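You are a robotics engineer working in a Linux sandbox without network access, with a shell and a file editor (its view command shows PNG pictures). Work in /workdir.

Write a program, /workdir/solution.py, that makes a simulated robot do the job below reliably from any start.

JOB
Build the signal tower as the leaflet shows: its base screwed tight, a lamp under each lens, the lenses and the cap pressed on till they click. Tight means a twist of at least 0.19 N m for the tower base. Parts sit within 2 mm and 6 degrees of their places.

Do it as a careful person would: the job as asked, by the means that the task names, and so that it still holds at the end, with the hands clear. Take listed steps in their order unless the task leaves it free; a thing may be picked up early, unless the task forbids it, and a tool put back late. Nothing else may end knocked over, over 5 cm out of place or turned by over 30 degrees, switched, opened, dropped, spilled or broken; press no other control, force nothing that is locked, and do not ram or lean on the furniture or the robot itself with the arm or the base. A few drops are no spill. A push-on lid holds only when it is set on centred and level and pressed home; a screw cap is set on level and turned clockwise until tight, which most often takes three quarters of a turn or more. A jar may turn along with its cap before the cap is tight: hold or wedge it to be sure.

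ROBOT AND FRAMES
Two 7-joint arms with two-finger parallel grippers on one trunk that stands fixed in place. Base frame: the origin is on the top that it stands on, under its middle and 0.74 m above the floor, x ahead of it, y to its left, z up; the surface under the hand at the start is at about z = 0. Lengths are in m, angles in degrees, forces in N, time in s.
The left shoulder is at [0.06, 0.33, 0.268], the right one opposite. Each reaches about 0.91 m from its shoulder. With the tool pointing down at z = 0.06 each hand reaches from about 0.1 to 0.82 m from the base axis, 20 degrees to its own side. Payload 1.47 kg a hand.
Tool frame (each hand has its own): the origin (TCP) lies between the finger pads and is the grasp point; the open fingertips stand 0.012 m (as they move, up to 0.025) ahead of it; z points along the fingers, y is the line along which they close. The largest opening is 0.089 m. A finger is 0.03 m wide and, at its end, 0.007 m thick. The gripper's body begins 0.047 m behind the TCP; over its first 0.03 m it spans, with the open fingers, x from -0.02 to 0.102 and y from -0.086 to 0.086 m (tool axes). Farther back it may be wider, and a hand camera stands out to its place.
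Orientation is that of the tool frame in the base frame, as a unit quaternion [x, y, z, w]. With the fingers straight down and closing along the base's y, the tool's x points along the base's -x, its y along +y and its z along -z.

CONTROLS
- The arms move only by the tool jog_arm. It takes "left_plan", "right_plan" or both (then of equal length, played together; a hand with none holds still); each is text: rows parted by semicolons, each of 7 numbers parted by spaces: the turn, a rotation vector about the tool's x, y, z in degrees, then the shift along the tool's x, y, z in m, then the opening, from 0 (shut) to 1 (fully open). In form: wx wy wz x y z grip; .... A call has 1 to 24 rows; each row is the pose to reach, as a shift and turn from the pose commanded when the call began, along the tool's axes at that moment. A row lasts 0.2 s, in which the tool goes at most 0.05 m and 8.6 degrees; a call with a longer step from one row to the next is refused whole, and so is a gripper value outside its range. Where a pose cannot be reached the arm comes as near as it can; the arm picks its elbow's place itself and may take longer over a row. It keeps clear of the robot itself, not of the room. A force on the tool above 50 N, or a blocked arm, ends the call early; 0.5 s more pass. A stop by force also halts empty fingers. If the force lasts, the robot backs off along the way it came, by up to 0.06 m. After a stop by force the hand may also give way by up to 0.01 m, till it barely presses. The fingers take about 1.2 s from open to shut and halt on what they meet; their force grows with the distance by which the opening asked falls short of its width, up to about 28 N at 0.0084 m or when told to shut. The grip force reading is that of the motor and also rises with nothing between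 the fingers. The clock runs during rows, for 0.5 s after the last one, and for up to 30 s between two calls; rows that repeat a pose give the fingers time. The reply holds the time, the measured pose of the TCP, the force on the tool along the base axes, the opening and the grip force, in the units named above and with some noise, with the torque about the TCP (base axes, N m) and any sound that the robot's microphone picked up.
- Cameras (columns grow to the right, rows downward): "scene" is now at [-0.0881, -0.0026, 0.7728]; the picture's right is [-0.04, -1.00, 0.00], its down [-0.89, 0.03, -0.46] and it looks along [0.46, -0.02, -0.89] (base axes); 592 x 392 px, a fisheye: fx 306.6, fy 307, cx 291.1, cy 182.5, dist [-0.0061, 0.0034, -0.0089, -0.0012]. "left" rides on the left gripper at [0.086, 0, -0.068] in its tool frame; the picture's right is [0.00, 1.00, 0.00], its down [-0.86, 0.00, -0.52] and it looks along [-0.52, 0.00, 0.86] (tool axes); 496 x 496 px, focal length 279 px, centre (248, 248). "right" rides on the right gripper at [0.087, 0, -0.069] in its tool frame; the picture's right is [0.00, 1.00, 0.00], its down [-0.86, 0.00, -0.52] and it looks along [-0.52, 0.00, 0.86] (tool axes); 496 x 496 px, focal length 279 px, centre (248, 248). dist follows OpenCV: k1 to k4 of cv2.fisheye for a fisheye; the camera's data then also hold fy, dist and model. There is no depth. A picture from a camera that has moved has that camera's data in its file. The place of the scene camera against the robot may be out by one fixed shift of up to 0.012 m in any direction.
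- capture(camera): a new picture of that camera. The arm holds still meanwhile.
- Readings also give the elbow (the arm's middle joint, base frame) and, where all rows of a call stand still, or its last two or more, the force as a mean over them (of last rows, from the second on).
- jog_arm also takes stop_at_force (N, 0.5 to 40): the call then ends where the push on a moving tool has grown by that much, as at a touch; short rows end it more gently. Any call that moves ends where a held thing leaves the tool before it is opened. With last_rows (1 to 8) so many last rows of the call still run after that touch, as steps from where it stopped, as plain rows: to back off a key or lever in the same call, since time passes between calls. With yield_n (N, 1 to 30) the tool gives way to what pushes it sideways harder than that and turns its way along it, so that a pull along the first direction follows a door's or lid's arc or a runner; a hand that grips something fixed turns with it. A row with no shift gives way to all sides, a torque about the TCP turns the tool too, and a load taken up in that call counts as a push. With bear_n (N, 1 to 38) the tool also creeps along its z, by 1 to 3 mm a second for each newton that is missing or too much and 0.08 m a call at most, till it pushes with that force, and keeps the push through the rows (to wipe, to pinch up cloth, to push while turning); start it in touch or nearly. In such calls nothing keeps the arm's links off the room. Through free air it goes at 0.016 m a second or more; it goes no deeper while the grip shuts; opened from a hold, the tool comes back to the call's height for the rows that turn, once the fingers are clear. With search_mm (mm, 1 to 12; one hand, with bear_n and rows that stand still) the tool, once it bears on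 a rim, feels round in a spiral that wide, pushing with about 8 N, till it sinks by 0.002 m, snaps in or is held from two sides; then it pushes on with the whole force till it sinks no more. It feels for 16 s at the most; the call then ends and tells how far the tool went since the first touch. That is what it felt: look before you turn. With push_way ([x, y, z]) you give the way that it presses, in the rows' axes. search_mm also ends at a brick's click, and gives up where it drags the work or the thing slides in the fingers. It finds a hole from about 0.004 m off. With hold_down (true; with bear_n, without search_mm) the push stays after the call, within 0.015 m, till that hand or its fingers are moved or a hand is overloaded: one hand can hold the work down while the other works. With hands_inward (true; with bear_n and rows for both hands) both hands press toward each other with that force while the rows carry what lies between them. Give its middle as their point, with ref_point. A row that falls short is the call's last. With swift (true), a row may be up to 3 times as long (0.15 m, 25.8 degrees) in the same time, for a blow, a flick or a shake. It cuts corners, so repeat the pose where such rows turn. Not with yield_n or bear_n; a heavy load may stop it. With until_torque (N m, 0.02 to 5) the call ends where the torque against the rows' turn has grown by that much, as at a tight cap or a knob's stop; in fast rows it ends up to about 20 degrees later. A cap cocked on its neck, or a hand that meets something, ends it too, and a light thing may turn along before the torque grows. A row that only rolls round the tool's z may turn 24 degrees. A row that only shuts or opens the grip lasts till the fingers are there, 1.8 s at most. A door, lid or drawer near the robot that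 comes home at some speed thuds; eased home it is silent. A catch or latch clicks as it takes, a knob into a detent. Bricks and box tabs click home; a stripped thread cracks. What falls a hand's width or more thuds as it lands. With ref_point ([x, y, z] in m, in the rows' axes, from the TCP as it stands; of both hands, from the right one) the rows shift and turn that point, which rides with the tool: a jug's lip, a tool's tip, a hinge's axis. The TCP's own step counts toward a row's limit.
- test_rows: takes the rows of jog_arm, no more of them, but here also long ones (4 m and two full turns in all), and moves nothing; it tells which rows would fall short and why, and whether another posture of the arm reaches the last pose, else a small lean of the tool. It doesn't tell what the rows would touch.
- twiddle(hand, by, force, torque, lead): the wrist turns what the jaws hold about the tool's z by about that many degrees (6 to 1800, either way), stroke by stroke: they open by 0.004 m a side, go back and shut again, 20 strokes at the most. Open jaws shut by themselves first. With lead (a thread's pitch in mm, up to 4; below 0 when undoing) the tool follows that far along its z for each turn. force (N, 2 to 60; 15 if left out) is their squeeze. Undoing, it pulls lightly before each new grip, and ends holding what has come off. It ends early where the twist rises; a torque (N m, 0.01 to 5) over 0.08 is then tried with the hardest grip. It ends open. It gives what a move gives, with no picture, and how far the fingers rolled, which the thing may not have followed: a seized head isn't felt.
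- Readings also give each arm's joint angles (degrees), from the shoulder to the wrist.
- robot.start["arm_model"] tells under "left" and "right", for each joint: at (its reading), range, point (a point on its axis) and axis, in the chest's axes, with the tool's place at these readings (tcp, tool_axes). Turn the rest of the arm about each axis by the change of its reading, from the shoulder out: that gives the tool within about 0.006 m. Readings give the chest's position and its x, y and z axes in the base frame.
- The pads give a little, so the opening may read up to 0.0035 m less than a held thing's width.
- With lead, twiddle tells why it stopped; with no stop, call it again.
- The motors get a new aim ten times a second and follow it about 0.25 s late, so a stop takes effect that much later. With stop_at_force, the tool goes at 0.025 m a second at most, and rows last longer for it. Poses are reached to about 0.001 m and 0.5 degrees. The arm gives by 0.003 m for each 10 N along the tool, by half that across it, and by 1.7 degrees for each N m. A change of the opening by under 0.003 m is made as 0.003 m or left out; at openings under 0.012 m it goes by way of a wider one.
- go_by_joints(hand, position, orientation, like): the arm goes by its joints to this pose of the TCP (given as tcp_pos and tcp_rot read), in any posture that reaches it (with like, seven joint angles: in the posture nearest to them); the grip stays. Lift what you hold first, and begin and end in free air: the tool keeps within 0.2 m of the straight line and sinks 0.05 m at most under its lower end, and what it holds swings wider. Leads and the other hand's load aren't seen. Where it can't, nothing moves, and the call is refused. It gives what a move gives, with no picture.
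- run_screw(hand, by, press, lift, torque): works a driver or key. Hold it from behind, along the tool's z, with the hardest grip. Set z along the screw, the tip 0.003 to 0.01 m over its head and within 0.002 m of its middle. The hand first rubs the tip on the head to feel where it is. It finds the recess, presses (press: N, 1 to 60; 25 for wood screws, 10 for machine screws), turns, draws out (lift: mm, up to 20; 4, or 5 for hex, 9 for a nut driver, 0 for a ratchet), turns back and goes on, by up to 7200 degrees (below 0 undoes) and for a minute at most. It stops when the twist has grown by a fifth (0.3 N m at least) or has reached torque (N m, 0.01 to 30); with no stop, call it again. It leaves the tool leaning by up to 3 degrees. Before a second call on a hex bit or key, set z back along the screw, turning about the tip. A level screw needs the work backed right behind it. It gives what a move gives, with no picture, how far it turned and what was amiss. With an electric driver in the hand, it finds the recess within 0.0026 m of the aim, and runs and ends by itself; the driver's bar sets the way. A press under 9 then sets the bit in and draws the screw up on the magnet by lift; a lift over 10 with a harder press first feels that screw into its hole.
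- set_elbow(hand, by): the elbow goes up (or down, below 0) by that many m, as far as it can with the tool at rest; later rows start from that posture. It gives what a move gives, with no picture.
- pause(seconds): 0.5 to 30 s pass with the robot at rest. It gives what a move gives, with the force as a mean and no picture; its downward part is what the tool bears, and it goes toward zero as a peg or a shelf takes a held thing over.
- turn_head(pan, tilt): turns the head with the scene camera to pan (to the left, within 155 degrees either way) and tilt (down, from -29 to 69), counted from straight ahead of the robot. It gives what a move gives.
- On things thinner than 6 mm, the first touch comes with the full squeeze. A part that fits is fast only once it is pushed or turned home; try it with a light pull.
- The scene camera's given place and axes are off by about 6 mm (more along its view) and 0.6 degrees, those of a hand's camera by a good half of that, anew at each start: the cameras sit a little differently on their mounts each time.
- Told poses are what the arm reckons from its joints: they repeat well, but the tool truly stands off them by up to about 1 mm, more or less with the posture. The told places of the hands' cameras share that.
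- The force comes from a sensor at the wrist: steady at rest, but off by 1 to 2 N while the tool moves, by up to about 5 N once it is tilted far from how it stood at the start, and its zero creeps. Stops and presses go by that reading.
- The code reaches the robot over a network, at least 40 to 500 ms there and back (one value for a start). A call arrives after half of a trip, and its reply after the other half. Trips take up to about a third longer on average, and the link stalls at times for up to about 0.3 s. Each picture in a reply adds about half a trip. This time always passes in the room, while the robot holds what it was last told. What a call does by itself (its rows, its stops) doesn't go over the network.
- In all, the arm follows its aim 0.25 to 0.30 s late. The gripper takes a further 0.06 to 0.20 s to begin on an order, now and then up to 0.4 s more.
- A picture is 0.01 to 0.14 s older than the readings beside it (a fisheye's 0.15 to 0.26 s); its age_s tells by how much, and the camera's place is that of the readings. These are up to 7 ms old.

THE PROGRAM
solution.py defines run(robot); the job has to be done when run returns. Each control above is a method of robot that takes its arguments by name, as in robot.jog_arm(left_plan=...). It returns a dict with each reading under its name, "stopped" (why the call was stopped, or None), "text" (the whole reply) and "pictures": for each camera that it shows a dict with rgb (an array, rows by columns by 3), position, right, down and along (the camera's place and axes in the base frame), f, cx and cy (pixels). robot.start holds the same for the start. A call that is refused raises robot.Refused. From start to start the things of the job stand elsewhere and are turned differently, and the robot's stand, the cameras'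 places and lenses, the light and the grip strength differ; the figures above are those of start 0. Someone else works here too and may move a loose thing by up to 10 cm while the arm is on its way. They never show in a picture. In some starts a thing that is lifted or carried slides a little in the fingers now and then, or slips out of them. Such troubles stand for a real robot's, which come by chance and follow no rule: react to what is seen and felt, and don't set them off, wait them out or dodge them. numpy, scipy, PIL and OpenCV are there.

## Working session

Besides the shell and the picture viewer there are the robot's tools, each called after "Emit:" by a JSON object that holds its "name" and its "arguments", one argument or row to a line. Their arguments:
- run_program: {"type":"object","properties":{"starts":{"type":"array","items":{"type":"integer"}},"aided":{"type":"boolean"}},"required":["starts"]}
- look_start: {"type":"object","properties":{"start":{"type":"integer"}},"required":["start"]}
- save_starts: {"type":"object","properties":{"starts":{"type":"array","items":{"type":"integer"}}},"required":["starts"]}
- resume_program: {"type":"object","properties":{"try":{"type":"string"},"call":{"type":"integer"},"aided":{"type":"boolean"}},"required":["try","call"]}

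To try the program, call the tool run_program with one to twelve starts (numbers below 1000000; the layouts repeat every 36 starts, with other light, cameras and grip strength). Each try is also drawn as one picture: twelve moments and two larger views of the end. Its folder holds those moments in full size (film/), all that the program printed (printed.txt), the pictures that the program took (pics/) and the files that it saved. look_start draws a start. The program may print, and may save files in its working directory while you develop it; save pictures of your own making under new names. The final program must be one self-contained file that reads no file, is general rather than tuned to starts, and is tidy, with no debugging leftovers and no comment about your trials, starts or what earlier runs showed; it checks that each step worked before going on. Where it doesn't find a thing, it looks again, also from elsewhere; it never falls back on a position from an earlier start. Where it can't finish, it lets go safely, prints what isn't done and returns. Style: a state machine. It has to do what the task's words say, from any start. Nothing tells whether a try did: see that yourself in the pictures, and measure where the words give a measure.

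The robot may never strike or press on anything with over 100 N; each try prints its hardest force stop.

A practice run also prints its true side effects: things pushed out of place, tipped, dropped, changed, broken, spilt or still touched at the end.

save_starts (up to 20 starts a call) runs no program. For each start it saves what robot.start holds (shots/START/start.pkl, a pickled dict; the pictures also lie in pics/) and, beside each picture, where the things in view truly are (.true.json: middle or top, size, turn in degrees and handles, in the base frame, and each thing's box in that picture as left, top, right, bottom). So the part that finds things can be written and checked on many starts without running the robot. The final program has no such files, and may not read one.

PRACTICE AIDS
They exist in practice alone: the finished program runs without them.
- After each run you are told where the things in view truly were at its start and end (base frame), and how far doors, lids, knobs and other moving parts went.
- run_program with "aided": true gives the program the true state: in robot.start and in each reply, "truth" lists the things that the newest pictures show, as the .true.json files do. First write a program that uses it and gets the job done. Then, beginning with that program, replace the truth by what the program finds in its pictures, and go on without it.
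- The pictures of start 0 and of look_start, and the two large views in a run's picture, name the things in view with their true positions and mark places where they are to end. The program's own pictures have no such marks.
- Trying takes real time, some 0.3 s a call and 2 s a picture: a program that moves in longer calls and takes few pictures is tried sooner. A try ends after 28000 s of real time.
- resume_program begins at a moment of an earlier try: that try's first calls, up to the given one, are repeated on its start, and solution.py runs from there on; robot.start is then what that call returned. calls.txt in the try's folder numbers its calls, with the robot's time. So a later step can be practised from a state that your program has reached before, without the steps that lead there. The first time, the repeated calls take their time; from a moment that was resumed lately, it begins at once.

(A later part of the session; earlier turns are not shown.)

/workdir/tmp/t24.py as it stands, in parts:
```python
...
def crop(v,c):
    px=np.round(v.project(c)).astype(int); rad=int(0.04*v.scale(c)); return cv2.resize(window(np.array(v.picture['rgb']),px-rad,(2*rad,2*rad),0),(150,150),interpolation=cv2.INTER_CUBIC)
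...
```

View /workdir/tmp/a.png

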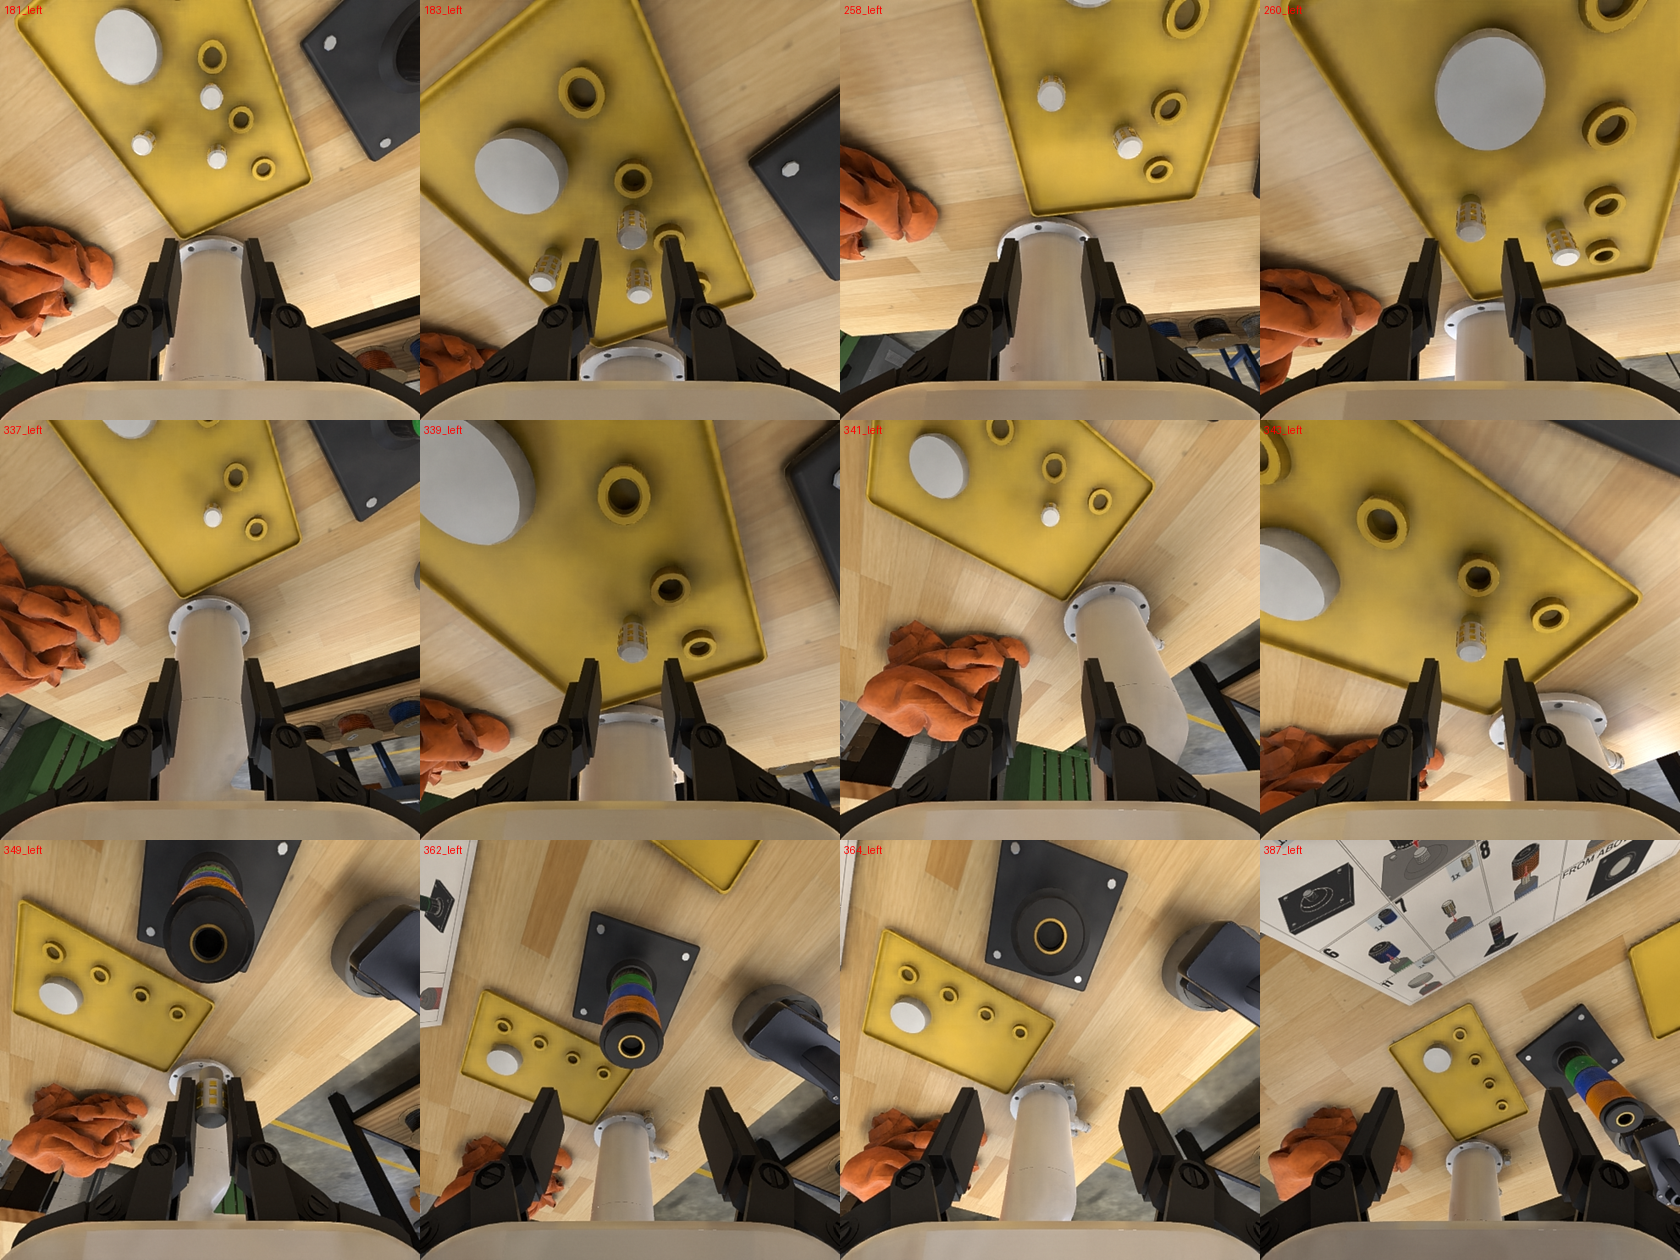

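```bash
cd /workdir && cat src/dev.py && ./build.sh dev && cat src/motion.py
```

```text
# ======================================================================= development harness
import pickle, time, traceback
np.set_printoptions(suppress=True, precision=1, linewidth=220)
LOG = open("log.txt", "w", buffering=1)
def log(*a): print(*a, file=LOG)
_KN = {'plug-in lamp':'lamp','tower cap':'cap','tower base':'base','green lens':'green','blue lens':'blue','red lens':'red','orange lens':'orange','weighted tower foot':'foot'}
class Spy:
    def __init__(s, robot):
        s.robot, s.n, s.job, s.Refused, s.start, s.state = robot, 0, None, robot.Refused, robot.start, ""
    def __getattr__(s, name):
        def call(**k):
            s.n += 1
            try: r = getattr(s.robot, name)(**k)
            except s.robot.Refused as e:
                log(f" #{s.n} {name} REFUSED {e}"); raise
            h = s.job.hand; side = k.get("hand") or k.get("camera") or ("left" if "left_plan" in k else "right")
            if name == "capture":
                h = [x for x in s.job.hands if x.side == side][0]
                load = h.load and (h.load.kind, h.load.centre, h.load.axis)
                p = dict(r["pictures"][side]); ok, p["rgb"] = cv2.imencode(".png", p["rgb"])
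                pickle.dump(dict(pic=p, truth=r.get("truth"), side=side, tints=list(h.tints), mount=h.mount, gap=h.gap, load=load, state=s.state, tower=list(s.job.room.tower),
                                 pos=h.reading("tcp_pos"), rot=h.reading("tcp_rot")), open(f"v{s.n:04d}.pkl", "wb"))
                extra = ""
                for t in r.get("truth") or []:
                    if t["name"] in _KN:
                        c = np.array(t["centre"])
                        if h.load is not None and _KN[t["name"]] == h.load.kind and np.linalg.norm(c - h.pose.to_base(h.load.centre)) < 0.02:
                            extra += f" HELD true-believed {((c - h.pose.point) @ h.pose.axes - h.load.centre) * 1000} tilt {t['tilt']}"
                        elif s.job.room.foot and apart(c, s.job.room.foot.centre) < 0.03 and s.state in ("INSPECT", "EXAMINE", "CARRY") and (c[2] > s.job.room.tower_top() - 0.03 or t['tilt'] or 'foot' in t['name']):
                            extra += f" {_KN[t['name']]}{np.round(c * 1000).astype(int).tolist()}" + (f"T{t['tilt']}" if t['tilt'] else "") + (f"y{t['yaw']:.0f}" if 'foot' in t['name'] else "")
                log(f" #{s.n} look {side}{extra}")
            else:
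                text = [x[:300] for x in r["text"].split("\n") if x.strip() and not x.startswith(("left_", "right_", "chest", "head", "time_s", "left joints", "right joints"))]
                opts = {a: b for a, b in k.items() if "plan" not in a and a not in ("hand", "like", "orientation", "position")}
                rows = k.get(side + "_plan", "").count(";") + 1
                if side + "_tcp_pos" in r:
                    ax = Rotation.from_quat(r[side + "_tcp_rot"]).as_matrix()
                    log(f" #{s.n} t{r['time_s']:.0f} {name[:3]} {side[0]} r{rows} {opts or ''} p{np.array(r[side + '_tcp_pos']) * 1000} y{wrap(azimuth(ax[:, 1]) + 90):.0f} l{-np.degrees(np.arcsin(ax[2, 0])):.0f} F{np.array(r[side + '_ft_force'])} Tz{r[side + '_wrist_torque'][2]:.2f} g{r[side + '_finger_gap'] * 1000:.1f} e{r[side + '_elbow'][2] * 100:.0f}",
                        np.round(r[side + "_joint angles"]).astype(int).tolist() if rows > 6 or name != "jog_arm" else "", text or "")
                else: log(f" #{s.n} {name}", {a: b for a, b in r.items()})
            return r
        return call
LAST, _tri = [], triangulate
def triangulate(*a):
    LAST.append(_tri(*a)); return LAST[-1]
import zlib, base64
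def enc(x):
    if isinstance(x, State): return None
    if isinstance(x, Hand): return x.side
    if isinstance(x, (Part, Foot, Pose, Plan)): return {"__c": type(x).__name__, **{k: enc(v) for k, v in vars(x).items()}}
    if isinstance(x, list): return [enc(v) for v in x]
    return x
def dec(x):
    if isinstance(x, dict) and "__c" in x: return globals()[x["__c"]](**{k: dec(v) for k, v in x.items() if k != "__c"})
    if isinstance(x, list): return [dec(v) for v in x]
    return x
def snapshot(s, state):
    d = dict(state=state.name, n=s.spy.n, hand=s.hands.index(s.hand), part_index=next((i for i, p in enumerate(s.room.parts) if s.plan and p is s.plan.part), None),
             job={k: enc(v) for k, v in vars(s).items() if k not in ("hands", "hand", "room", "spy", "first")},
             room={k: enc(v) for k, v in vars(s.room).items() if k != "places"},
             readings={k: v for k, v in s.hand.readings.items() if k not in ("pictures", "truth", "arm_model")},
             hands=[{k: enc(v) for k, v in vars(h).items() if k in ("tints", "mount", "opening", "load", "aim", "heard", "free_force")} for h in s.hands])
    open(f"s{s.spy.n:04d}_{state.name}.bin", "wb").write(zlib.compress(pickle.dumps(d), 3))
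SNAP = None
class DevJob(Job):
    first = None
    def step(s, state):
        if s.first: state, s.first = s.first, None
        if state.name not in ("CHOOSE", "PREPARE"): snapshot(s, state)
        s.spy.state = state.name
        log(f"== {state.name} {s.wanted if len(s.room.tower) < 10 else ''} #{s.spy.n}")
        t = time.process_time()
        try: nxt = Job.step(s, state)
        except Trouble as e:
            log("!! TROUBLE", e); print(f"#{s.spy.n} {state.name} {len(s.room.tower)}: {str(e)[:150]}"); raise
        if state.name in ("SURVEY", "SEARCH") or (state.name == "APPROACH" and nxt.name != "GRIP"):
            log("   parts", [(p.kind, np.round(p.centre * 1000).astype(int).tolist(), "U" if p.upright else f"L{azimuth(p.axis):.0f}" if p.lying else "I", round(float(p.quality), 2)) for p in s.room.parts])
        if state.name == "SURVEY":
            cv2.imwrite("map.png", np.uint8(np.clip(np.sqrt(s.room.heights() / 0.2), 0, 1) * 255).T[::-1, ::-1]); cv2.imwrite("map_sorts.png", (s.room.sorts * 28).T[::-1, ::-1])
        if state.name == "CALIBRATE": log("   mounts", [np.r_[h.mount[:3] * 1000, np.degrees(h.mount[3:]) * 10] for h in s.hands])
        if state.name == "APPROACH": log("   part", s.plan.part.kind, s.plan.part.centre * 1000, s.plan.part.axis, f"cost {s.plan.cost:.0f} lean {s.plan.grasp.lean} down {s.plan.set_down_lean} ->", nxt.name)
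        if state.name == "CARRY": log("   axis", s.room.foot.centre * 1000)
        if state.name == "INSPECT": log("   found", LAST and (LAST[-1] and (LAST[-1].kind, LAST[-1].centre * 1000)), "axis", s.room.foot.centre * 1000, "->", nxt.name)
        if time.process_time() - t > 3: log("   cpu", round(time.process_time() - t, 1))
        return nxt
def run(robot):
    spy = Spy(robot)
    if SNAP: d = pickle.loads(zlib.decompress(base64.b64decode(SNAP))); spy.start = d["readings"]
    job = spy.job = DevJob(spy); job.spy = spy
    if SNAP:
        vars(job).update({k: dec(v) for k, v in d["job"].items()}); vars(job.room).update({k: dec(v) for k, v in d["room"].items()})
        for h, e in zip(job.hands, d["hands"]): vars(h).update({k: dec(v) for k, v in e.items()})
        job.hand, job.first, spy.n = job.hands[d["hand"]], State[d["state"]], d["n"]
        if d["part_index"] is not None: job.plan.part = job.room.parts[d["part_index"]]
        for plan in [job.plan] * bool(job.plan) + job.failed_plans: plan.hand = job.hands[plan.hand == "right"]
        if "experiment" in globals() and not experiment(job): return
    try: job.run()
    except Exception: traceback.print_exc(); log(traceback.format_exc())
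    print("calls", spy.n, "time", job.hand.readings["time_s"])
1930 solution.py


# ---------------------------------------------------------------------------- the hands

FULL_GAP, SHOULDER_HEIGHT, WRIST_LENGTH = 0.0888, 0.268, 0.247
NEAREST_WRIST, FARTHEST_WRIST, TRUNK_ROOM, WIDEST_TURN = 0.212, 0.60, 0.12, 130
ROW_SHIFT, ROW_TURN, ROWS_A_CALL = 0.03, 8.0, 24
SIDE_GIVE, PUSH_STEP = 0.00035, 0.0012       # m for each N from the side; m down
MOST_DRIFT = 0.004
WIDE_VIEW = 0.33            # from this height a camera sees mostly table
PARK_POSTURE = [35, -40, -20, 135, -12, 80, 20]

# A finger's back, from its pad and its tip; the camera's housing, in the tool's x and z.
FINGER_PROFILE = ((0, 0), (0.007, 0), (0.010, 0.010), (0.013, 0.020), (0.018, 0.040), (0.030, 0.048), (0.045, 0.056))
CAMERA_PROFILE = ((0.10, -0.066), (0.11, -0.088), (0.095, -0.098), (0.06, -0.11))


class Trouble(Exception):
    """A move or a check went wrong; the message says what."""


@dataclass(frozen=True, eq=False)
class Pose:
    """A pose of the tool: its camera lies toward the azimuth turn, and it leans to that side."""
    point: np.ndarray
    turn: float
    lean: float = 0.0
    roll: float = 0.0

    @property
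    def axes(self):
        return Rotation.from_euler("ZYX", [self.turn, self.lean, self.roll + 180], degrees=True).as_matrix()

    @property
    def wrist(self):
        return self.to_base([0, 0, -WRIST_LENGTH])

    def to_base(self, local):
        return self.point + np.asarray(local) @ self.axes.T

    def shifted(self, shift):
        return replace(self, point=self.point + shift)

    def turned(self, angle):
        return replace(self, turn=self.turn + angle)

    def at_height(self, z):
        return replace(self, point=np.r_[self.point[:2], z])

    def toward(self, other, share):
        return Pose(*(a + share * (b - a) for a, b in zip(astuple(self), astuple(other))))

    def wound_like(self, turn):
        """The same pose, with its turn counted within half a turn of this one."""
        return replace(self, turn=turn + wrap(self.turn - turn))

    def with_point(self, local, point):
        """This pose, shifted so that a point of the tool's frame comes to the given point."""
        return self.shifted(point - self.to_base(local))

    def holds(self, part):
        """The part in the tool's frame."""
        return part.moved((part.centre - self.point) @ self.axes, part.axis @ self.axes)

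    def carries(self, load):
        """A part given in the tool's frame, in the base frame."""
        return load.moved(self.to_base(load.centre), self.axes @ load.axis)


def line(start, end, shift=ROW_SHIFT, turn=ROW_TURN):
    """Evenly spaced poses after start, up to end."""
    swing = np.linalg.norm(np.subtract(astuple(end)[1:], astuple(start)[1:]))
    count = int(max(np.linalg.norm(end.point - start.point) / shift, swing / turn)) + 1
    return [start.toward(end, share) for share in np.arange(1, count + 1) / count]


def tip_reach(gap):
    """How far the fingertips stand ahead of the TCP at this opening."""
    return float(np.interp(gap, [0, 0.018, 0.036, 0.05, 0.0707, 0.0888],
                           [0.0245, 0.0254, 0.0245, 0.0231, 0.0186, 0.012]))


def hand_points(*gaps):
    """Points on the hand's surface in the tool's frame, with the fingers at each of these openings."""
    points = [(x, side * (gap / 2 + out), tip_reach(gap) - back) for gap in gaps for side in (1, -1)
              for x in np.linspace(-0.015, 0.015, 5) for out, back in FINGER_PROFILE]
    points += [(x, y, -0.047) for x in np.linspace(-0.02, 0.104, 7) for y in np.linspace(-0.045, 0.045, 5)]
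    points += [(x, y, z) for x, z in CAMERA_PROFILE for y in (-0.015, 0.015)]
    points += [(-0.056, y, z) for y in (-0.02, 0.02) for z in (-0.085, -0.12)]
    wrist = [circle(np.array([0, 0, z]), 0.05 if z > -0.19 else 0.06, count=12) for z in np.arange(-0.08, -0.31, -0.04)]
    return np.vstack([points] + wrist)


class Hand:
    """One arm with its gripper and camera."""

    def __init__(self, side, robot, readings):
        self.side, self.robot, self.readings = side, robot, readings
        self.shoulder = PEDESTALS[side] + SHOULDER_HEIGHT * UP
        self.sign = np.sign(self.shoulder[1])
        self.parking = Pose(np.array([0.30, 0.40 * self.sign, 0.34]), 0.0)
        self.mount = np.zeros(6)
        self.tints = []             # of the wood in its camera's wide views
        self.opening = FULL_GAP
        self.load = None            # the held part, in the tool's frame
        self.aim = self.pose        # the commanded pose, from which rows count
        self.free_force = self.reading("ft_force")      # what it read when it last stood in free air
        self.heard = ""

    def reading(self, name):
        return np.array(self.readings[f"{self.side}_{name}"], float)

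    @property
    def gap(self):
        return float(self.reading("finger_gap"))

    @property
    def pose(self):
        turn, lean, roll = Rotation.from_quat(self.reading("tcp_rot")).as_euler("ZYX", degrees=True)
        return Pose(self.reading("tcp_pos"), turn, lean, wrap(roll - 180))

    def call(self, control, **arguments):
        """Runs a control of the robot and keeps its readings and sounds."""
        try:
            reply = getattr(self.robot, control)(**arguments)
        except self.robot.Refused as refusal:
            raise Trouble(f"{control} was refused: {refusal}") from refusal
        self.readings.update(reply)
        self.heard += reply["text"].partition("heard:")[2].partition("\n")[0]
        return reply

    def look(self):
        picture = self.call("capture", camera=self.side)["pictures"][self.side]
        if picture["position"][2] > WIDE_VIEW or not self.tints:
            self.tints.append(wood_tint(picture["rgb"]))
        return View(picture, np.median(self.tints, axis=0), self.mount, self.gap, holding=self.load is not None)

    def drive(self, control, **arguments):
        """Runs a control that picks its own way."""
        stopped = self.call(control, hand=self.side, **arguments)["stopped"]
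        self.aim = self.pose
        return stopped

    def jog(self, poses, **options):
        """Goes through these poses; returns why it was stopped, or None."""
        for first in range(0, len(poses), ROWS_A_CALL):
            part, axes = poses[first:first + ROWS_A_CALL], self.aim.axes
            rows = [np.r_[Rotation.from_matrix(axes.T @ pose.axes).as_rotvec(degrees=True),
                          (pose.point - self.aim.point) @ axes, self.opening / FULL_GAP] for pose in part]
            plan = ";".join(" ".join(f"{value:.6f}" for value in row) for row in rows)
            stopped = self.call("jog_arm", **{f"{self.side}_plan": plan}, **options)["stopped"]
            self.aim = self.pose if stopped else part[-1]
            if stopped:
                return stopped
        return None

    def way_to(self, pose, shift=ROW_SHIFT):
        return line(self.unwound(self.aim), self.unwound(pose), shift)

    def follow(self, poses):
        """Goes through these poses in free air and checks that it has arrived."""
        goal = poses[-1]
        for _ in range(3):
            stopped = self.jog(poses + [goal] * 2)
            if stopped:
                raise Trouble(f"the {self.side} arm was stopped: {stopped.partition(';')[0]}")
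            here = self.pose.wound_like(goal.turn)
            if max(np.linalg.norm(here.point - goal.point), np.linalg.norm(here.wrist - goal.wrist) / 2) < 0.0018:
                self.aim, self.free_force = goal.toward(here, 0.25), self.reading("ft_force")
                return
            self.aim = here
            poses = self.way_to(goal)
        raise Trouble(f"the {self.side} arm fell short")

    def move(self, pose):
        self.follow(self.way_to(pose))

    def rise(self, height):
        self.move(self.aim.shifted(height * UP))

    def feel(self, z, force=3.0, pace=0.0008):
        """Goes gently down to this height; tells whether it met something on the way."""
        goal = self.aim.at_height(z)
        if not self.jog(self.way_to(goal, pace), stop_at_force=force):
            return False
        self.aim = goal.at_height(self.pose.point[2])
        return True

    def push(self, z, force):
        """Pushes down with this force, to this height at most, and eases off again.

        It goes step by step and gives way to the side, so a chamfer can guide it and the tower isn't levered.
        """
        start = self.aim.point
        for _ in range(40):
            felt = self.reading("ft_force") - self.free_force
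            if felt[2] > force or self.pose.point[2] < z + 0.001 or apart(self.aim.point, start) > MOST_DRIFT:
                break
            if self.jog([self.aim.shifted(np.r_[SIDE_GIVE * felt[:2], -PUSH_STEP])] * 3):
                break
        self.ease()

    def ease(self):
        """Takes the load off the arm by commanding the place where the tool really is."""
        goal = replace(self.aim, point=self.pose.point)
        self.jog(self.way_to(goal, 0.002) + [goal] * 2)

    def set_opening(self, opening):
        self.opening = opening
        self.jog([self.aim])

    def load_width(self):
        return self.load.width([0, 1, 0])

    def has_load(self):
        """Whether the fingers stand as wide as the part that they should hold."""
        return self.load is not None and -0.004 < self.gap - self.load_width() < 0.0012

    def points(self):
        """Points on the hand and on what it holds, in the tool's frame."""
        points = hand_points(self.gap)
        return points if self.load is None else np.vstack([points, self.load.outline()])

    def outward(self, pose):
        """The turn at which the wrist's last joint is in the middle of its range."""
        return azimuth(pose.wrist - self.shoulder)

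    def unwound(self, pose):
        return pose.wound_like(self.outward(pose))

    def strain(self, pose):
        """A cost that grows as the pose nears the limits of the arm."""
        reach = np.linalg.norm(pose.wrist - self.shoulder)
        turn = abs(wrap(pose.turn - self.outward(pose)))
        straight_wrist = max(-pose.lean - 15, 0) * max(np.cos(np.radians(turn)) + 0.45, 0)
        from_trunk = np.linalg.norm(np.linspace(self.shoulder[:2], pose.wrist[:2], 12), axis=1).min()
        return ((turn / 70) ** 2 + 10 * max(turn - WIDEST_TURN, 0) + straight_wrist
                + 40 * max(-self.sign * pose.point[1], 0) + 1000 * max(TRUNK_ROOM - from_trunk, 0)
                + 4000 * max(NEAREST_WRIST - reach, 0) + 4000 * max(reach - FARTHEST_WRIST, 0))

    def travel(self, goal, clearance):
        """Goes to the goal, up and over whatever stands in the way; it stays above what stands there."""
        points = self.points()
        goal = goal.shifted(np.clip(clearance.depth(goal.to_base(points), min(MARGINS)), 0, 0.2) * UP)
        start, goal = self.unwound(self.aim), self.unwound(goal)
        way = [start] + line(start, goal, ROW_SHIFT / 2, ROW_TURN / 2)
        needed = []
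        for pose in way:
            clear = clearance.depth(pose.to_base(points), 0.016) + 0.015
            room = np.sqrt(max(NEAREST_WRIST ** 2 - apart(pose.wrist, self.shoulder) ** 2, 0))
            folded = room + SHOULDER_HEIGHT - pose.wrist[2] if room else 0
            needed.append(pose.point[2] + max(clear, folded, 0))
        needed = ndimage.maximum_filter1d(np.minimum(needed, 0.42), 3)
        heights = np.minimum(np.maximum.accumulate(needed), np.maximum.accumulate(needed[::-1])[::-1])
        corners = [pose.at_height(z) for pose, z in zip(way, heights)]
        corners = [start] + corners[:-1:2] + [corners[-1], goal]
        self.follow([pose for a, b in zip(corners, corners[1:]) for pose in line(a, b, 1.5 * ROW_SHIFT, 8.4)])

    def park(self):
        """Goes to the parking place by its joints, which also brings the elbow up and out."""
        self.drive("go_by_joints", position=self.parking.point.tolist(), like=PARK_POSTURE,
                   orientation=Rotation.from_matrix(self.parking.axes).as_quat().tolist())

    def withdraw(self):
        """Rises above all that may stand on the table, and parks."""
        start = self.unwound(self.aim)
        lifted = start.shifted(0.04 * UP)
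        high = replace(start, point=np.array([min(start.point[0], 0.38), start.point[1], 0.36]))
        self.jog(line(start, lifted) + line(lifted, high))
        self.park()
```

Emit:
{"name": "run_program", "arguments": {
  "starts": [121],
  "aided": true
}}

```text
start 121: the program ran to its end; ended at 787 s after 393 calls; force stops 0; side effects: none; picture: runs/059_start121/film.png
truly, at the start (base frame, m): weighted tower foot middle [0.2, 0.053, 0.017], turned -167.0 degrees; plug-in lamp middle [0.209, 0.239, 0.02], turned -155.0 degrees; plug-in lamp middle [0.277, 0.36, 0.016], turned -103.0 degrees; plug-in lamp middle [0.256, 0.217, 0.02], turned -119.0 degrees; plug-in lamp middle [0.254, 0.291, 0.02], turned 59.0 degrees; tower base middle [0.167, 0.304, 0.024], turned -4.0 degrees; green lens middle [0.355, -0.158, 0.022], turned -141.0 degrees; blue lens middle [0.195, -0.139, 0.026], turned -161.0 degrees; orange lens middle [0.282, -0.129, 0.026], turned 90.0 degrees; red lens middle [0.2, -0.211, 0.026], turned 90.0 degrees; tower cap middle [0.318, 0.258, 0.014], turned 91.0 degrees; box of wall plugs middle [0.693, -0.433, 0.26], turned -90.0 degrees; box of crimp lugs middle [0.688, 0.467, 0.16], turned -91.0 degrees; box of terminals middle [0.698, 0.315, 0.165], turned -89.0 degrees; box of wall plugs middle [0.693, -0.436, 0.18], turned -91.0 degrees; box of wood screws middle [0.683, 0.594, 0.23], turned -91.0 degrees
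truly, at the end (base frame, m): weighted tower foot middle [0.2, 0.053, 0.017], turned -167.0 degrees; tower base middle [0.2, 0.053, 0.04], turned -7.0 degrees; green lens middle [0.2, 0.053, 0.076], turned -91.0 degrees; blue lens middle [0.2, 0.053, 0.114], turned -161.0 degrees; orange lens middle [0.2, 0.053, 0.152], turned 100.0 degrees; red lens middle [0.2, 0.053, 0.191], turned 110.0 degrees; tower cap middle [0.2, 0.053, 0.217], turned 41.0 degrees; orange work t-shirt middle [0.223, 0.569, 0.04], its own corners (two of the hem, then the upper outer ends) [[0.101, 0.572, 0.002], [0.232, 0.581, 0.002], [0.125, 0.456, 0.009], [0.138, 0.633, 0.001]], the middle of its top edge [0.338, 0.543, 0.005], 14% lying open; lamp tray middle [0.253, 0.246, 0.007], turned -92.0 degrees; box of wall plugs middle [0.693, -0.433, 0.26], turned -90.0 degrees; lens tray middle [0.241, -0.17, 0.006], turned -90.0 degrees; box of wall plugs middle [0.693, -0.436, 0.18], turned -91.0 degrees; box of crimp lugs middle [0.688, 0.467, 0.16], turned -91.0 degrees; box of terminals middle [0.698, 0.315, 0.165], turned -89.0 degrees; box of wood screws middle [0.683, 0.594, 0.23], turned -91.0 degrees
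The tower is built: the base took 0.34 N m, and the lenses and the cap clicked.
calls 393 time 786.6
```

```bash
cd /workdir && grep -n "^==\|TROUBLE\|found\|HELD\|part " runs/059_start121/log.txt | cut -c1-200 | sed -n 60,200p
```

```text
283: #220 look left foot[200, 53, 17]y-167 HELD true-believed [ 0.6 -0.3  0.2] tilt 0 blue[200, 53, 114]
285:== SEAT lamp #220
297:== INSPECT lamp #231
302:   found ('lamp', array([199.3,  54.2, 142. ])) axis [199.8  54.2   0. ] -> CHOOSE
303:== CHOOSE orange #235
304:== APPROACH orange #235
311:   part orange [ 281.5 -129.7   26.3] [0. 0. 1.] cost 3 lean 0 down None -> GRIP
312:== GRIP orange #241
317:== CARRY orange #245
319: #247 look right foot[200, 53, 17]y-167 lamp[200, 53, 142] HELD true-believed [ 0.8  0.5 -0.2] tilt 0
321:== SEAT orange #247
324: #250 look right HELD true-believed [ 1.7  0.3 -1.1] tilt 0
329:== PRESS orange #254
349:== INSPECT orange #273
354:   found ('orange', array([199.7,  52.5, 152.5])) axis [199.6  52.4   0. ] -> CHOOSE
355:== CHOOSE lamp #277
356:== APPROACH lamp #277
364:   part lamp [207.8 239.6  20.5] [0. 0. 1.] cost 10 lean 10 down None -> GRIP
365:== GRIP lamp #284
370:== CARRY lamp #288
372: #290 look left foot[200, 53, 17]y-167 HELD true-believed [1.5 0.2 0.6] tilt 1 orange[200, 53, 152]
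374:== SEAT lamp #290
386:== INSPECT lamp #301
391:   found ('lamp', array([199.7,  54. , 180.1])) axis [199.9  54.2   0. ] -> CHOOSE
392:== CHOOSE red #305
393:== APPROACH red #305
400:   part red [ 199.6 -211.7   26.2] [0. 0. 1.] cost 9 lean 10 down None -> GRIP
401:== GRIP red #311
406:== CARRY red #315
408: #317 look right foot[200, 53, 17]y-167 lamp[201, 53, 180] HELD true-believed [ 0.5  0.2 -0.3] tilt 0
410:== SEAT red #317
413: #320 look right HELD true-believed [0.4 0.2 0.1] tilt 0
418:== PRESS red #324
439:== INSPECT red #344
444:   found ('red', array([199.9,  52.5, 190.5])) axis [199.9  51.9   0. ] -> CHOOSE
445:== CHOOSE cap #348
446:== APPROACH cap #348
453:   part cap [316.7 259.1  12.3] [0. 0. 1.] cost 4 lean 0 down None -> GRIP
454:== GRIP cap #354
459:== CARRY cap #358
461: #360 look left foot[200, 53, 17]y-167 red[200, 53, 191] HELD true-believed [ 1.4  0.1 -1.3] tilt 0
463:== SEAT cap #360
466: #363 look left HELD true-believed [1.7 0.7 0.3] tilt 0
471:== PRESS cap #367
491:== INSPECT cap #386
496:   found ('cap', array([199.9,  54.2, 216.3])) axis [199.6  54.5   0. ] -> CHOOSE
497:== CHOOSE  #390
498:== FINISH  #390
```

```bash
cd /workdir && sed -n 356,392p runs/059_start121/log.txt | cut -c1-220; python3 -c "
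from PIL import Image, ImageDraw
fs=[('349_left',(170,230,330,390)),('362_left',(180,270,340,430)),('364_left',(190,220,350,380)),('387_left',(180,290,340,450))]
W=Image.new('RGB',(4*420,420+640))
for i,(f,b) in enumerate(fs):
    im=Image.open(f'runs/058_start121/pics/{f}.png').convert('RGB').crop(b).resize((420,420),Image.LANCZOS)
    ImageDraw.Draw(im).text((4,4),f,fill=(255,0,0))
    W.paste(im,(i*420,0))
im=Image.open('runs/058_start121/film/08_660s.png').convert('RGB').crop((40,40,360,360)).resize((640,640),Image.LANCZOS); W.paste(im,(0,420))
im=Image.open('runs/058_start121/film/09_818s.png').convert('RGB').crop((40,40,360,360)).resize((640,640),Image.LANCZOS); W.paste(im,(640,420))
W.save('tmp/a.png')
"
```

```text
== APPROACH lamp #277
 #278 t595 jog r r19  p[ 300.3 -399.8  340.4] y-0 l0 F[-0.8 -0.3  0.5] Tz-0.01 g75.2 e48 [34, -54, -28, 134, -23, 97, 14] 
 #279 t596 go_ r r1  p[ 300.2 -400.   339.5] y-0 l0 F[-0.9  0.5  0.5] Tz-0.01 g75.2 e49 [23, -50, -23, 134, -18, 94, 7] 
 #280 t600 jog l r13  p[191.8 281.  179. ] y-70 l10 F[0.3 0.3 0.1] Tz0.02 g34.0 e41 [48, -70, -14, 169, -17, 90, -25] 
 #281 look left
 #282 t604 jog l r9  p[208.6 239.5  76. ] y-30 l10 F[0.2 0.4 0.1] Tz0.02 g34.0 e52 [40, -41, -12, 176, -9, 55, 7] 
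 #283 t605 jog l r3  p[210.6 238.1  74.4] y-30 l10 F[0.1 0.6 0.1] Tz0.01 g34.0 e52  
 #284 look left
   part lamp [207.8 239.6  20.5] [0. 0. 1.] cost 10 lean 10 down None -> GRIP
== GRIP lamp #284
 #285 t607 jog l r3  p[210.6 238.1  74.4] y-30 l10 F[0.1 0.5 0.2] Tz0.02 g34.0 e52  
 #286 t610 jog l r10 {'stop_at_force': 5} p[211.  238.3  45.5] y-30 l10 F[0.3 0.4 0.3] Tz0.02 g34.0 e54 [40, -32, -12, 178, -10, 44, 8] 
 #287 t612 jog l r1  p[211.  238.3  45.5] y-30 l10 F[0.4 0.3 0.4] Tz0.02 g18.0 e54  
 #288 t613 jog l r3  p[210.7 238.3  65.7] y-30 l10 F[ 0.4  0.3 -0.2] Tz0.01 g18.0 e53  
== CARRY lamp #288
 #289 t616 jog l r13  p[151.7  92.9 247.9] y-40 l10 F[0.4 0.5 0. ] Tz0.02 g18.0 e53 [60, -37, 4, 145, 6, 81, 21] 
 #290 look left foot[200, 53, 17]y-167 HELD true-believed [1.5 0.2 0.6] tilt 1 orange[200, 53, 152]
   axis [199.9  54.2   0. ]
== SEAT lamp #290
 #291 t618 jog l r5  p[202.6  51.9 247.9] y-40 l10 F[0.3 0.4 0.2] Tz0.01 g18.0 e56  
 #292 t620 jog l r3  p[202.4  51.9 224.5] y-40 l10 F[0.2 0.5 0.1] Tz0.02 g18.0 e56  
 #293 t625 jog l r24 {'stop_at_force': 3.0} p[202.5  51.8 206. ] y-40 l10 F[0.4 0.6 1.3] Tz0.02 g18.0 e56 [57, -22, 3, 141, 5, 70, 18] 
 #294 t626 jog l r8 {'stop_at_force': 3.0} p[202.7  51.6 206. ] y-40 l10 F[0.2 0.7 0.8] Tz0.02 g18.0 e56 [57, -22, 3, 141, 5, 70, 18] ["stopped in row 3 (left hand): the force on the tool changed by as much as was asked;
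 #295 t628 jog l r3  p[202.8  51.4 205.9] y-40 l10 F[0.  0.9 2.6] Tz0.02 g18.0 e56  
 #296 t629 jog l r3  p[203.1  51.6 206. ] y-40 l10 F[-1.2  0.5  4.6] Tz0.02 g18.0 e56  
 #297 t630 jog l r3  p[202.7  51.3 206. ] y-40 l10 F[0.1 1.4 6.5] Tz0.02 g18.0 e56  
 #298 t631 jog l r3  p[202.9  51.3 206. ] y-40 l10 F[-1.   1.8 10.5] Tz0.02 g18.0 e56  
 #299 t633 jog l r5  p[202.8  51.3 206.1] y-40 l10 F[0.2 0.8 1. ] Tz0.03 g18.0 e56  
 #300 t634 jog l r1  p[202.8  51.3 206. ] y-40 l10 F[0.2 0.5 0.3] Tz0.02 g33.6 e56  
 #301 t635 jog l r3  p[203.2  51.4 236.2] y-40 l10 F[0.3 0.4 0.1] Tz0.02 g33.6 e56  
== INSPECT lamp #301
 #302 t637 jog l r6  p[200.4  54.2 252.8] y-40 l0 F[0.5 0.4 0.2] Tz0.00 g74.8 e54  
 #303 look left foot[200, 53, 17]y-167 lamp[201, 53, 180] orange[200, 53, 152]
 #304 t640 jog l r7  p[143.  102.6 258. ] y-40 l0 F[0.3 0.3 0.1] Tz0.00 g74.8 e50 [59, -49, 8, 151, 6, 78, 23] 
 #305 look left foot[200, 53, 17]y-167 lamp[201, 53, 180] orange[200, 53, 152]
   found ('lamp', array([199.7,  54. , 180.1])) axis [199.9  54.2   0. ] -> CHOOSE
== CHOOSE red #305
```

View /workdir/tmp/a.png

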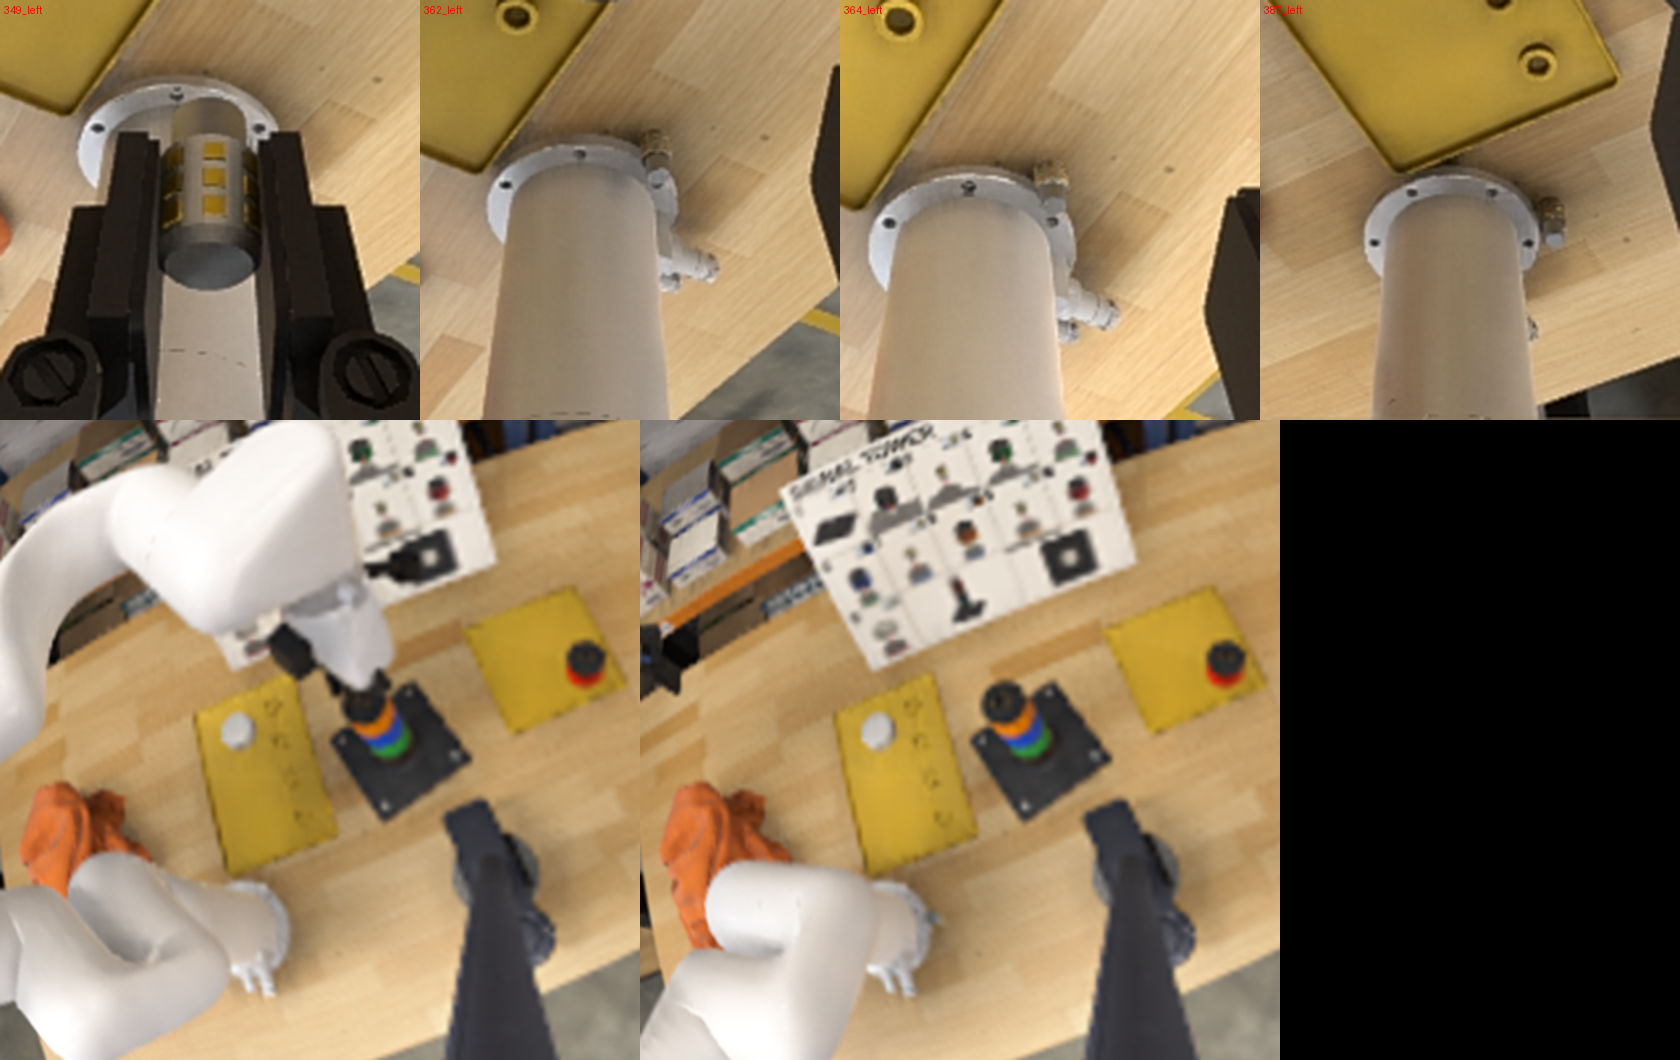

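```bash
cd /workdir && cat > solution.py <<'EOF'
import numpy as np
def run(robot):
    s = robot.start
    print({k: s[k] for k in s if k.startswith("left_") or k in ("time_s", "stopped")})
    print(s["text"][-600:])
    for cam in ("left", "scene"):
        r = robot.capture(camera=cam)
        for t in r.get("truth") or []:
            if "lamp" in t["name"] or "lens" in t["name"]: print(cam, t["name"], t["centre"], t.get("tilt"))
EOF
```

```text
(no output)
```

Emit:
{"name": "resume_program", "arguments": {
  "try": "058_start121",
  "call": 317,
  "aided": true
}}

```text
start 121: the program ran to its end; ended at 669 s after 2 calls; force stops 0; side effects: st lamp0 is still touched; picture: runs/060_start121/film.png
truly, at the start (base frame, m): weighted tower foot middle [0.2, 0.053, 0.017], turned -167.0 degrees; plug-in lamp middle [0.209, 0.239, 0.02], turned -155.0 degrees; plug-in lamp middle [0.277, 0.36, 0.016], turned -103.0 degrees; plug-in lamp middle [0.256, 0.217, 0.02], turned -119.0 degrees; plug-in lamp middle [0.254, 0.291, 0.02], turned 59.0 degrees; tower base middle [0.167, 0.304, 0.024], turned -4.0 degrees; green lens middle [0.355, -0.158, 0.022], turned -141.0 degrees; blue lens middle [0.195, -0.139, 0.026], turned -161.0 degrees; orange lens middle [0.282, -0.129, 0.026], turned 90.0 degrees; red lens middle [0.2, -0.211, 0.026], turned 90.0 degrees; tower cap middle [0.318, 0.258, 0.014], turned 91.0 degrees; box of wall plugs middle [0.693, -0.433, 0.26], turned -90.0 degrees; box of crimp lugs middle [0.688, 0.467, 0.16], turned -91.0 degrees; box of terminals middle [0.698, 0.315, 0.165], turned -89.0 degrees; box of wall plugs middle [0.693, -0.436, 0.18], turned -91.0 degrees; box of wood screws middle [0.683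, 0.594, 0.23], turned -91.0 degrees
truly, at the end (base frame, m): weighted tower foot middle [0.2, 0.053, 0.017], turned -167.0 degrees; plug-in lamp middle [0.201, 0.05, 0.19], turned -156.0 degrees; tower base middle [0.2, 0.053, 0.04], turned -7.0 degrees; green lens middle [0.2, 0.053, 0.076], turned -136.0 degrees; blue lens middle [0.2, 0.053, 0.114], turned -162.0 degrees; orange lens middle [0.2, 0.053, 0.152], turned 100.0 degrees; red lens middle [0.2, -0.211, 0.026], turned 90.0 degrees; tower cap middle [0.318, 0.258, 0.014], turned 91.0 degrees; lamp tray middle [0.253, 0.246, 0.007], turned -92.0 degrees; lens tray middle [0.241, -0.17, 0.006], turned -90.0 degrees; signal tower leaflet middle [0.51, 0.035, 0.133], turned -92.0 degrees; box of wall plugs middle [0.693, -0.433, 0.26], turned -90.0 degrees; box of wall plugs middle [0.693, -0.436, 0.18], turned -91.0 degrees
{'stopped': None, 'time_s': 669.0, 'left_tcp_pos': [0.2013, 0.051, 0.2126], 'left_tcp_rot': [0.863, -0.497, -0.073, -0.043], 'left_ft_force': [-1.2, 1.6, 10.5], 'left_mean force': [-1.15, 1.78, 10.53], 'left_wrist_torque': [-0.03, 0.0, 0.0], 'left_finger_gap': 0.018, 'left_gripper_force': 27.4, 'left_joint angles': [56.6, -21.8, 5.7, 139.4, 2.4, 72.0, 0.9], 'left_elbow': [0.022, 0.377, 0.5591]}
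72.0, 0.9]
left_elbow: [0.022, 0.377, 0.5591]
right_tcp_pos: [0.3, -0.4003, 0.3403]
right_tcp_rot: [1.0, -0.001, -0.002, -0.001]
right_ft_force: [-0.6, -0.2, 0.5]
right_mean force: [-0.43, -0.26, 0.4]
right_wrist_torque: [0.01, -0.09, -0.01]
right_finger_gap: 0.0756
right_gripper_force: 0.1
right_joint angles: [23.4, -50.7, -23.3, 134.3, -17.8, 94.0, 7.0]
right_elbow: [-0.1119, -0.4271, 0.491]
left joints allow a turn about the tool's z of: [240.0, -220.0]
chest position: [-0.0001, 0.0, 0.2679]
chest axes: [[1.0, 0.0, 0.0001], [0.0, 1.0, 0.0], [-0.0001, 0.0, 1.0]]
head pan, tilt: [-24.8, 68.8]
left plug-in lamp [0.201, 0.05, 0.19] 0
left plug-in lamp [0.2, 0.053, 0.066] 0
left plug-in lamp [0.2, 0.053, 0.104] 0
left plug-in lamp [0.2, 0.053, 0.142] 0
left green lens [0.2, 0.053, 0.076] 0
left blue lens [0.2, 0.053, 0.114] 0
left orange lens [0.2, 0.053, 0.152] 0
left red lens [0.2, -0.211, 0.026] 0
left lamp tray [0.253, 0.246, 0.007] 0
left lens tray [0.241, -0.17, 0.006] 0
scene plug-in lamp [0.201, 0.05, 0.19] 0
scene green lens [0.2, 0.053, 0.076] 0
scene blue lens [0.2, 0.053, 0.114] 0
scene orange lens [0.2, 0.053, 0.152] 0
scene red lens [0.2, -0.211, 0.026] 0
scene lamp tray [0.253, 0.246, 0.007] 0
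scene lens tray [0.241, -0.17, 0.006] 0
```

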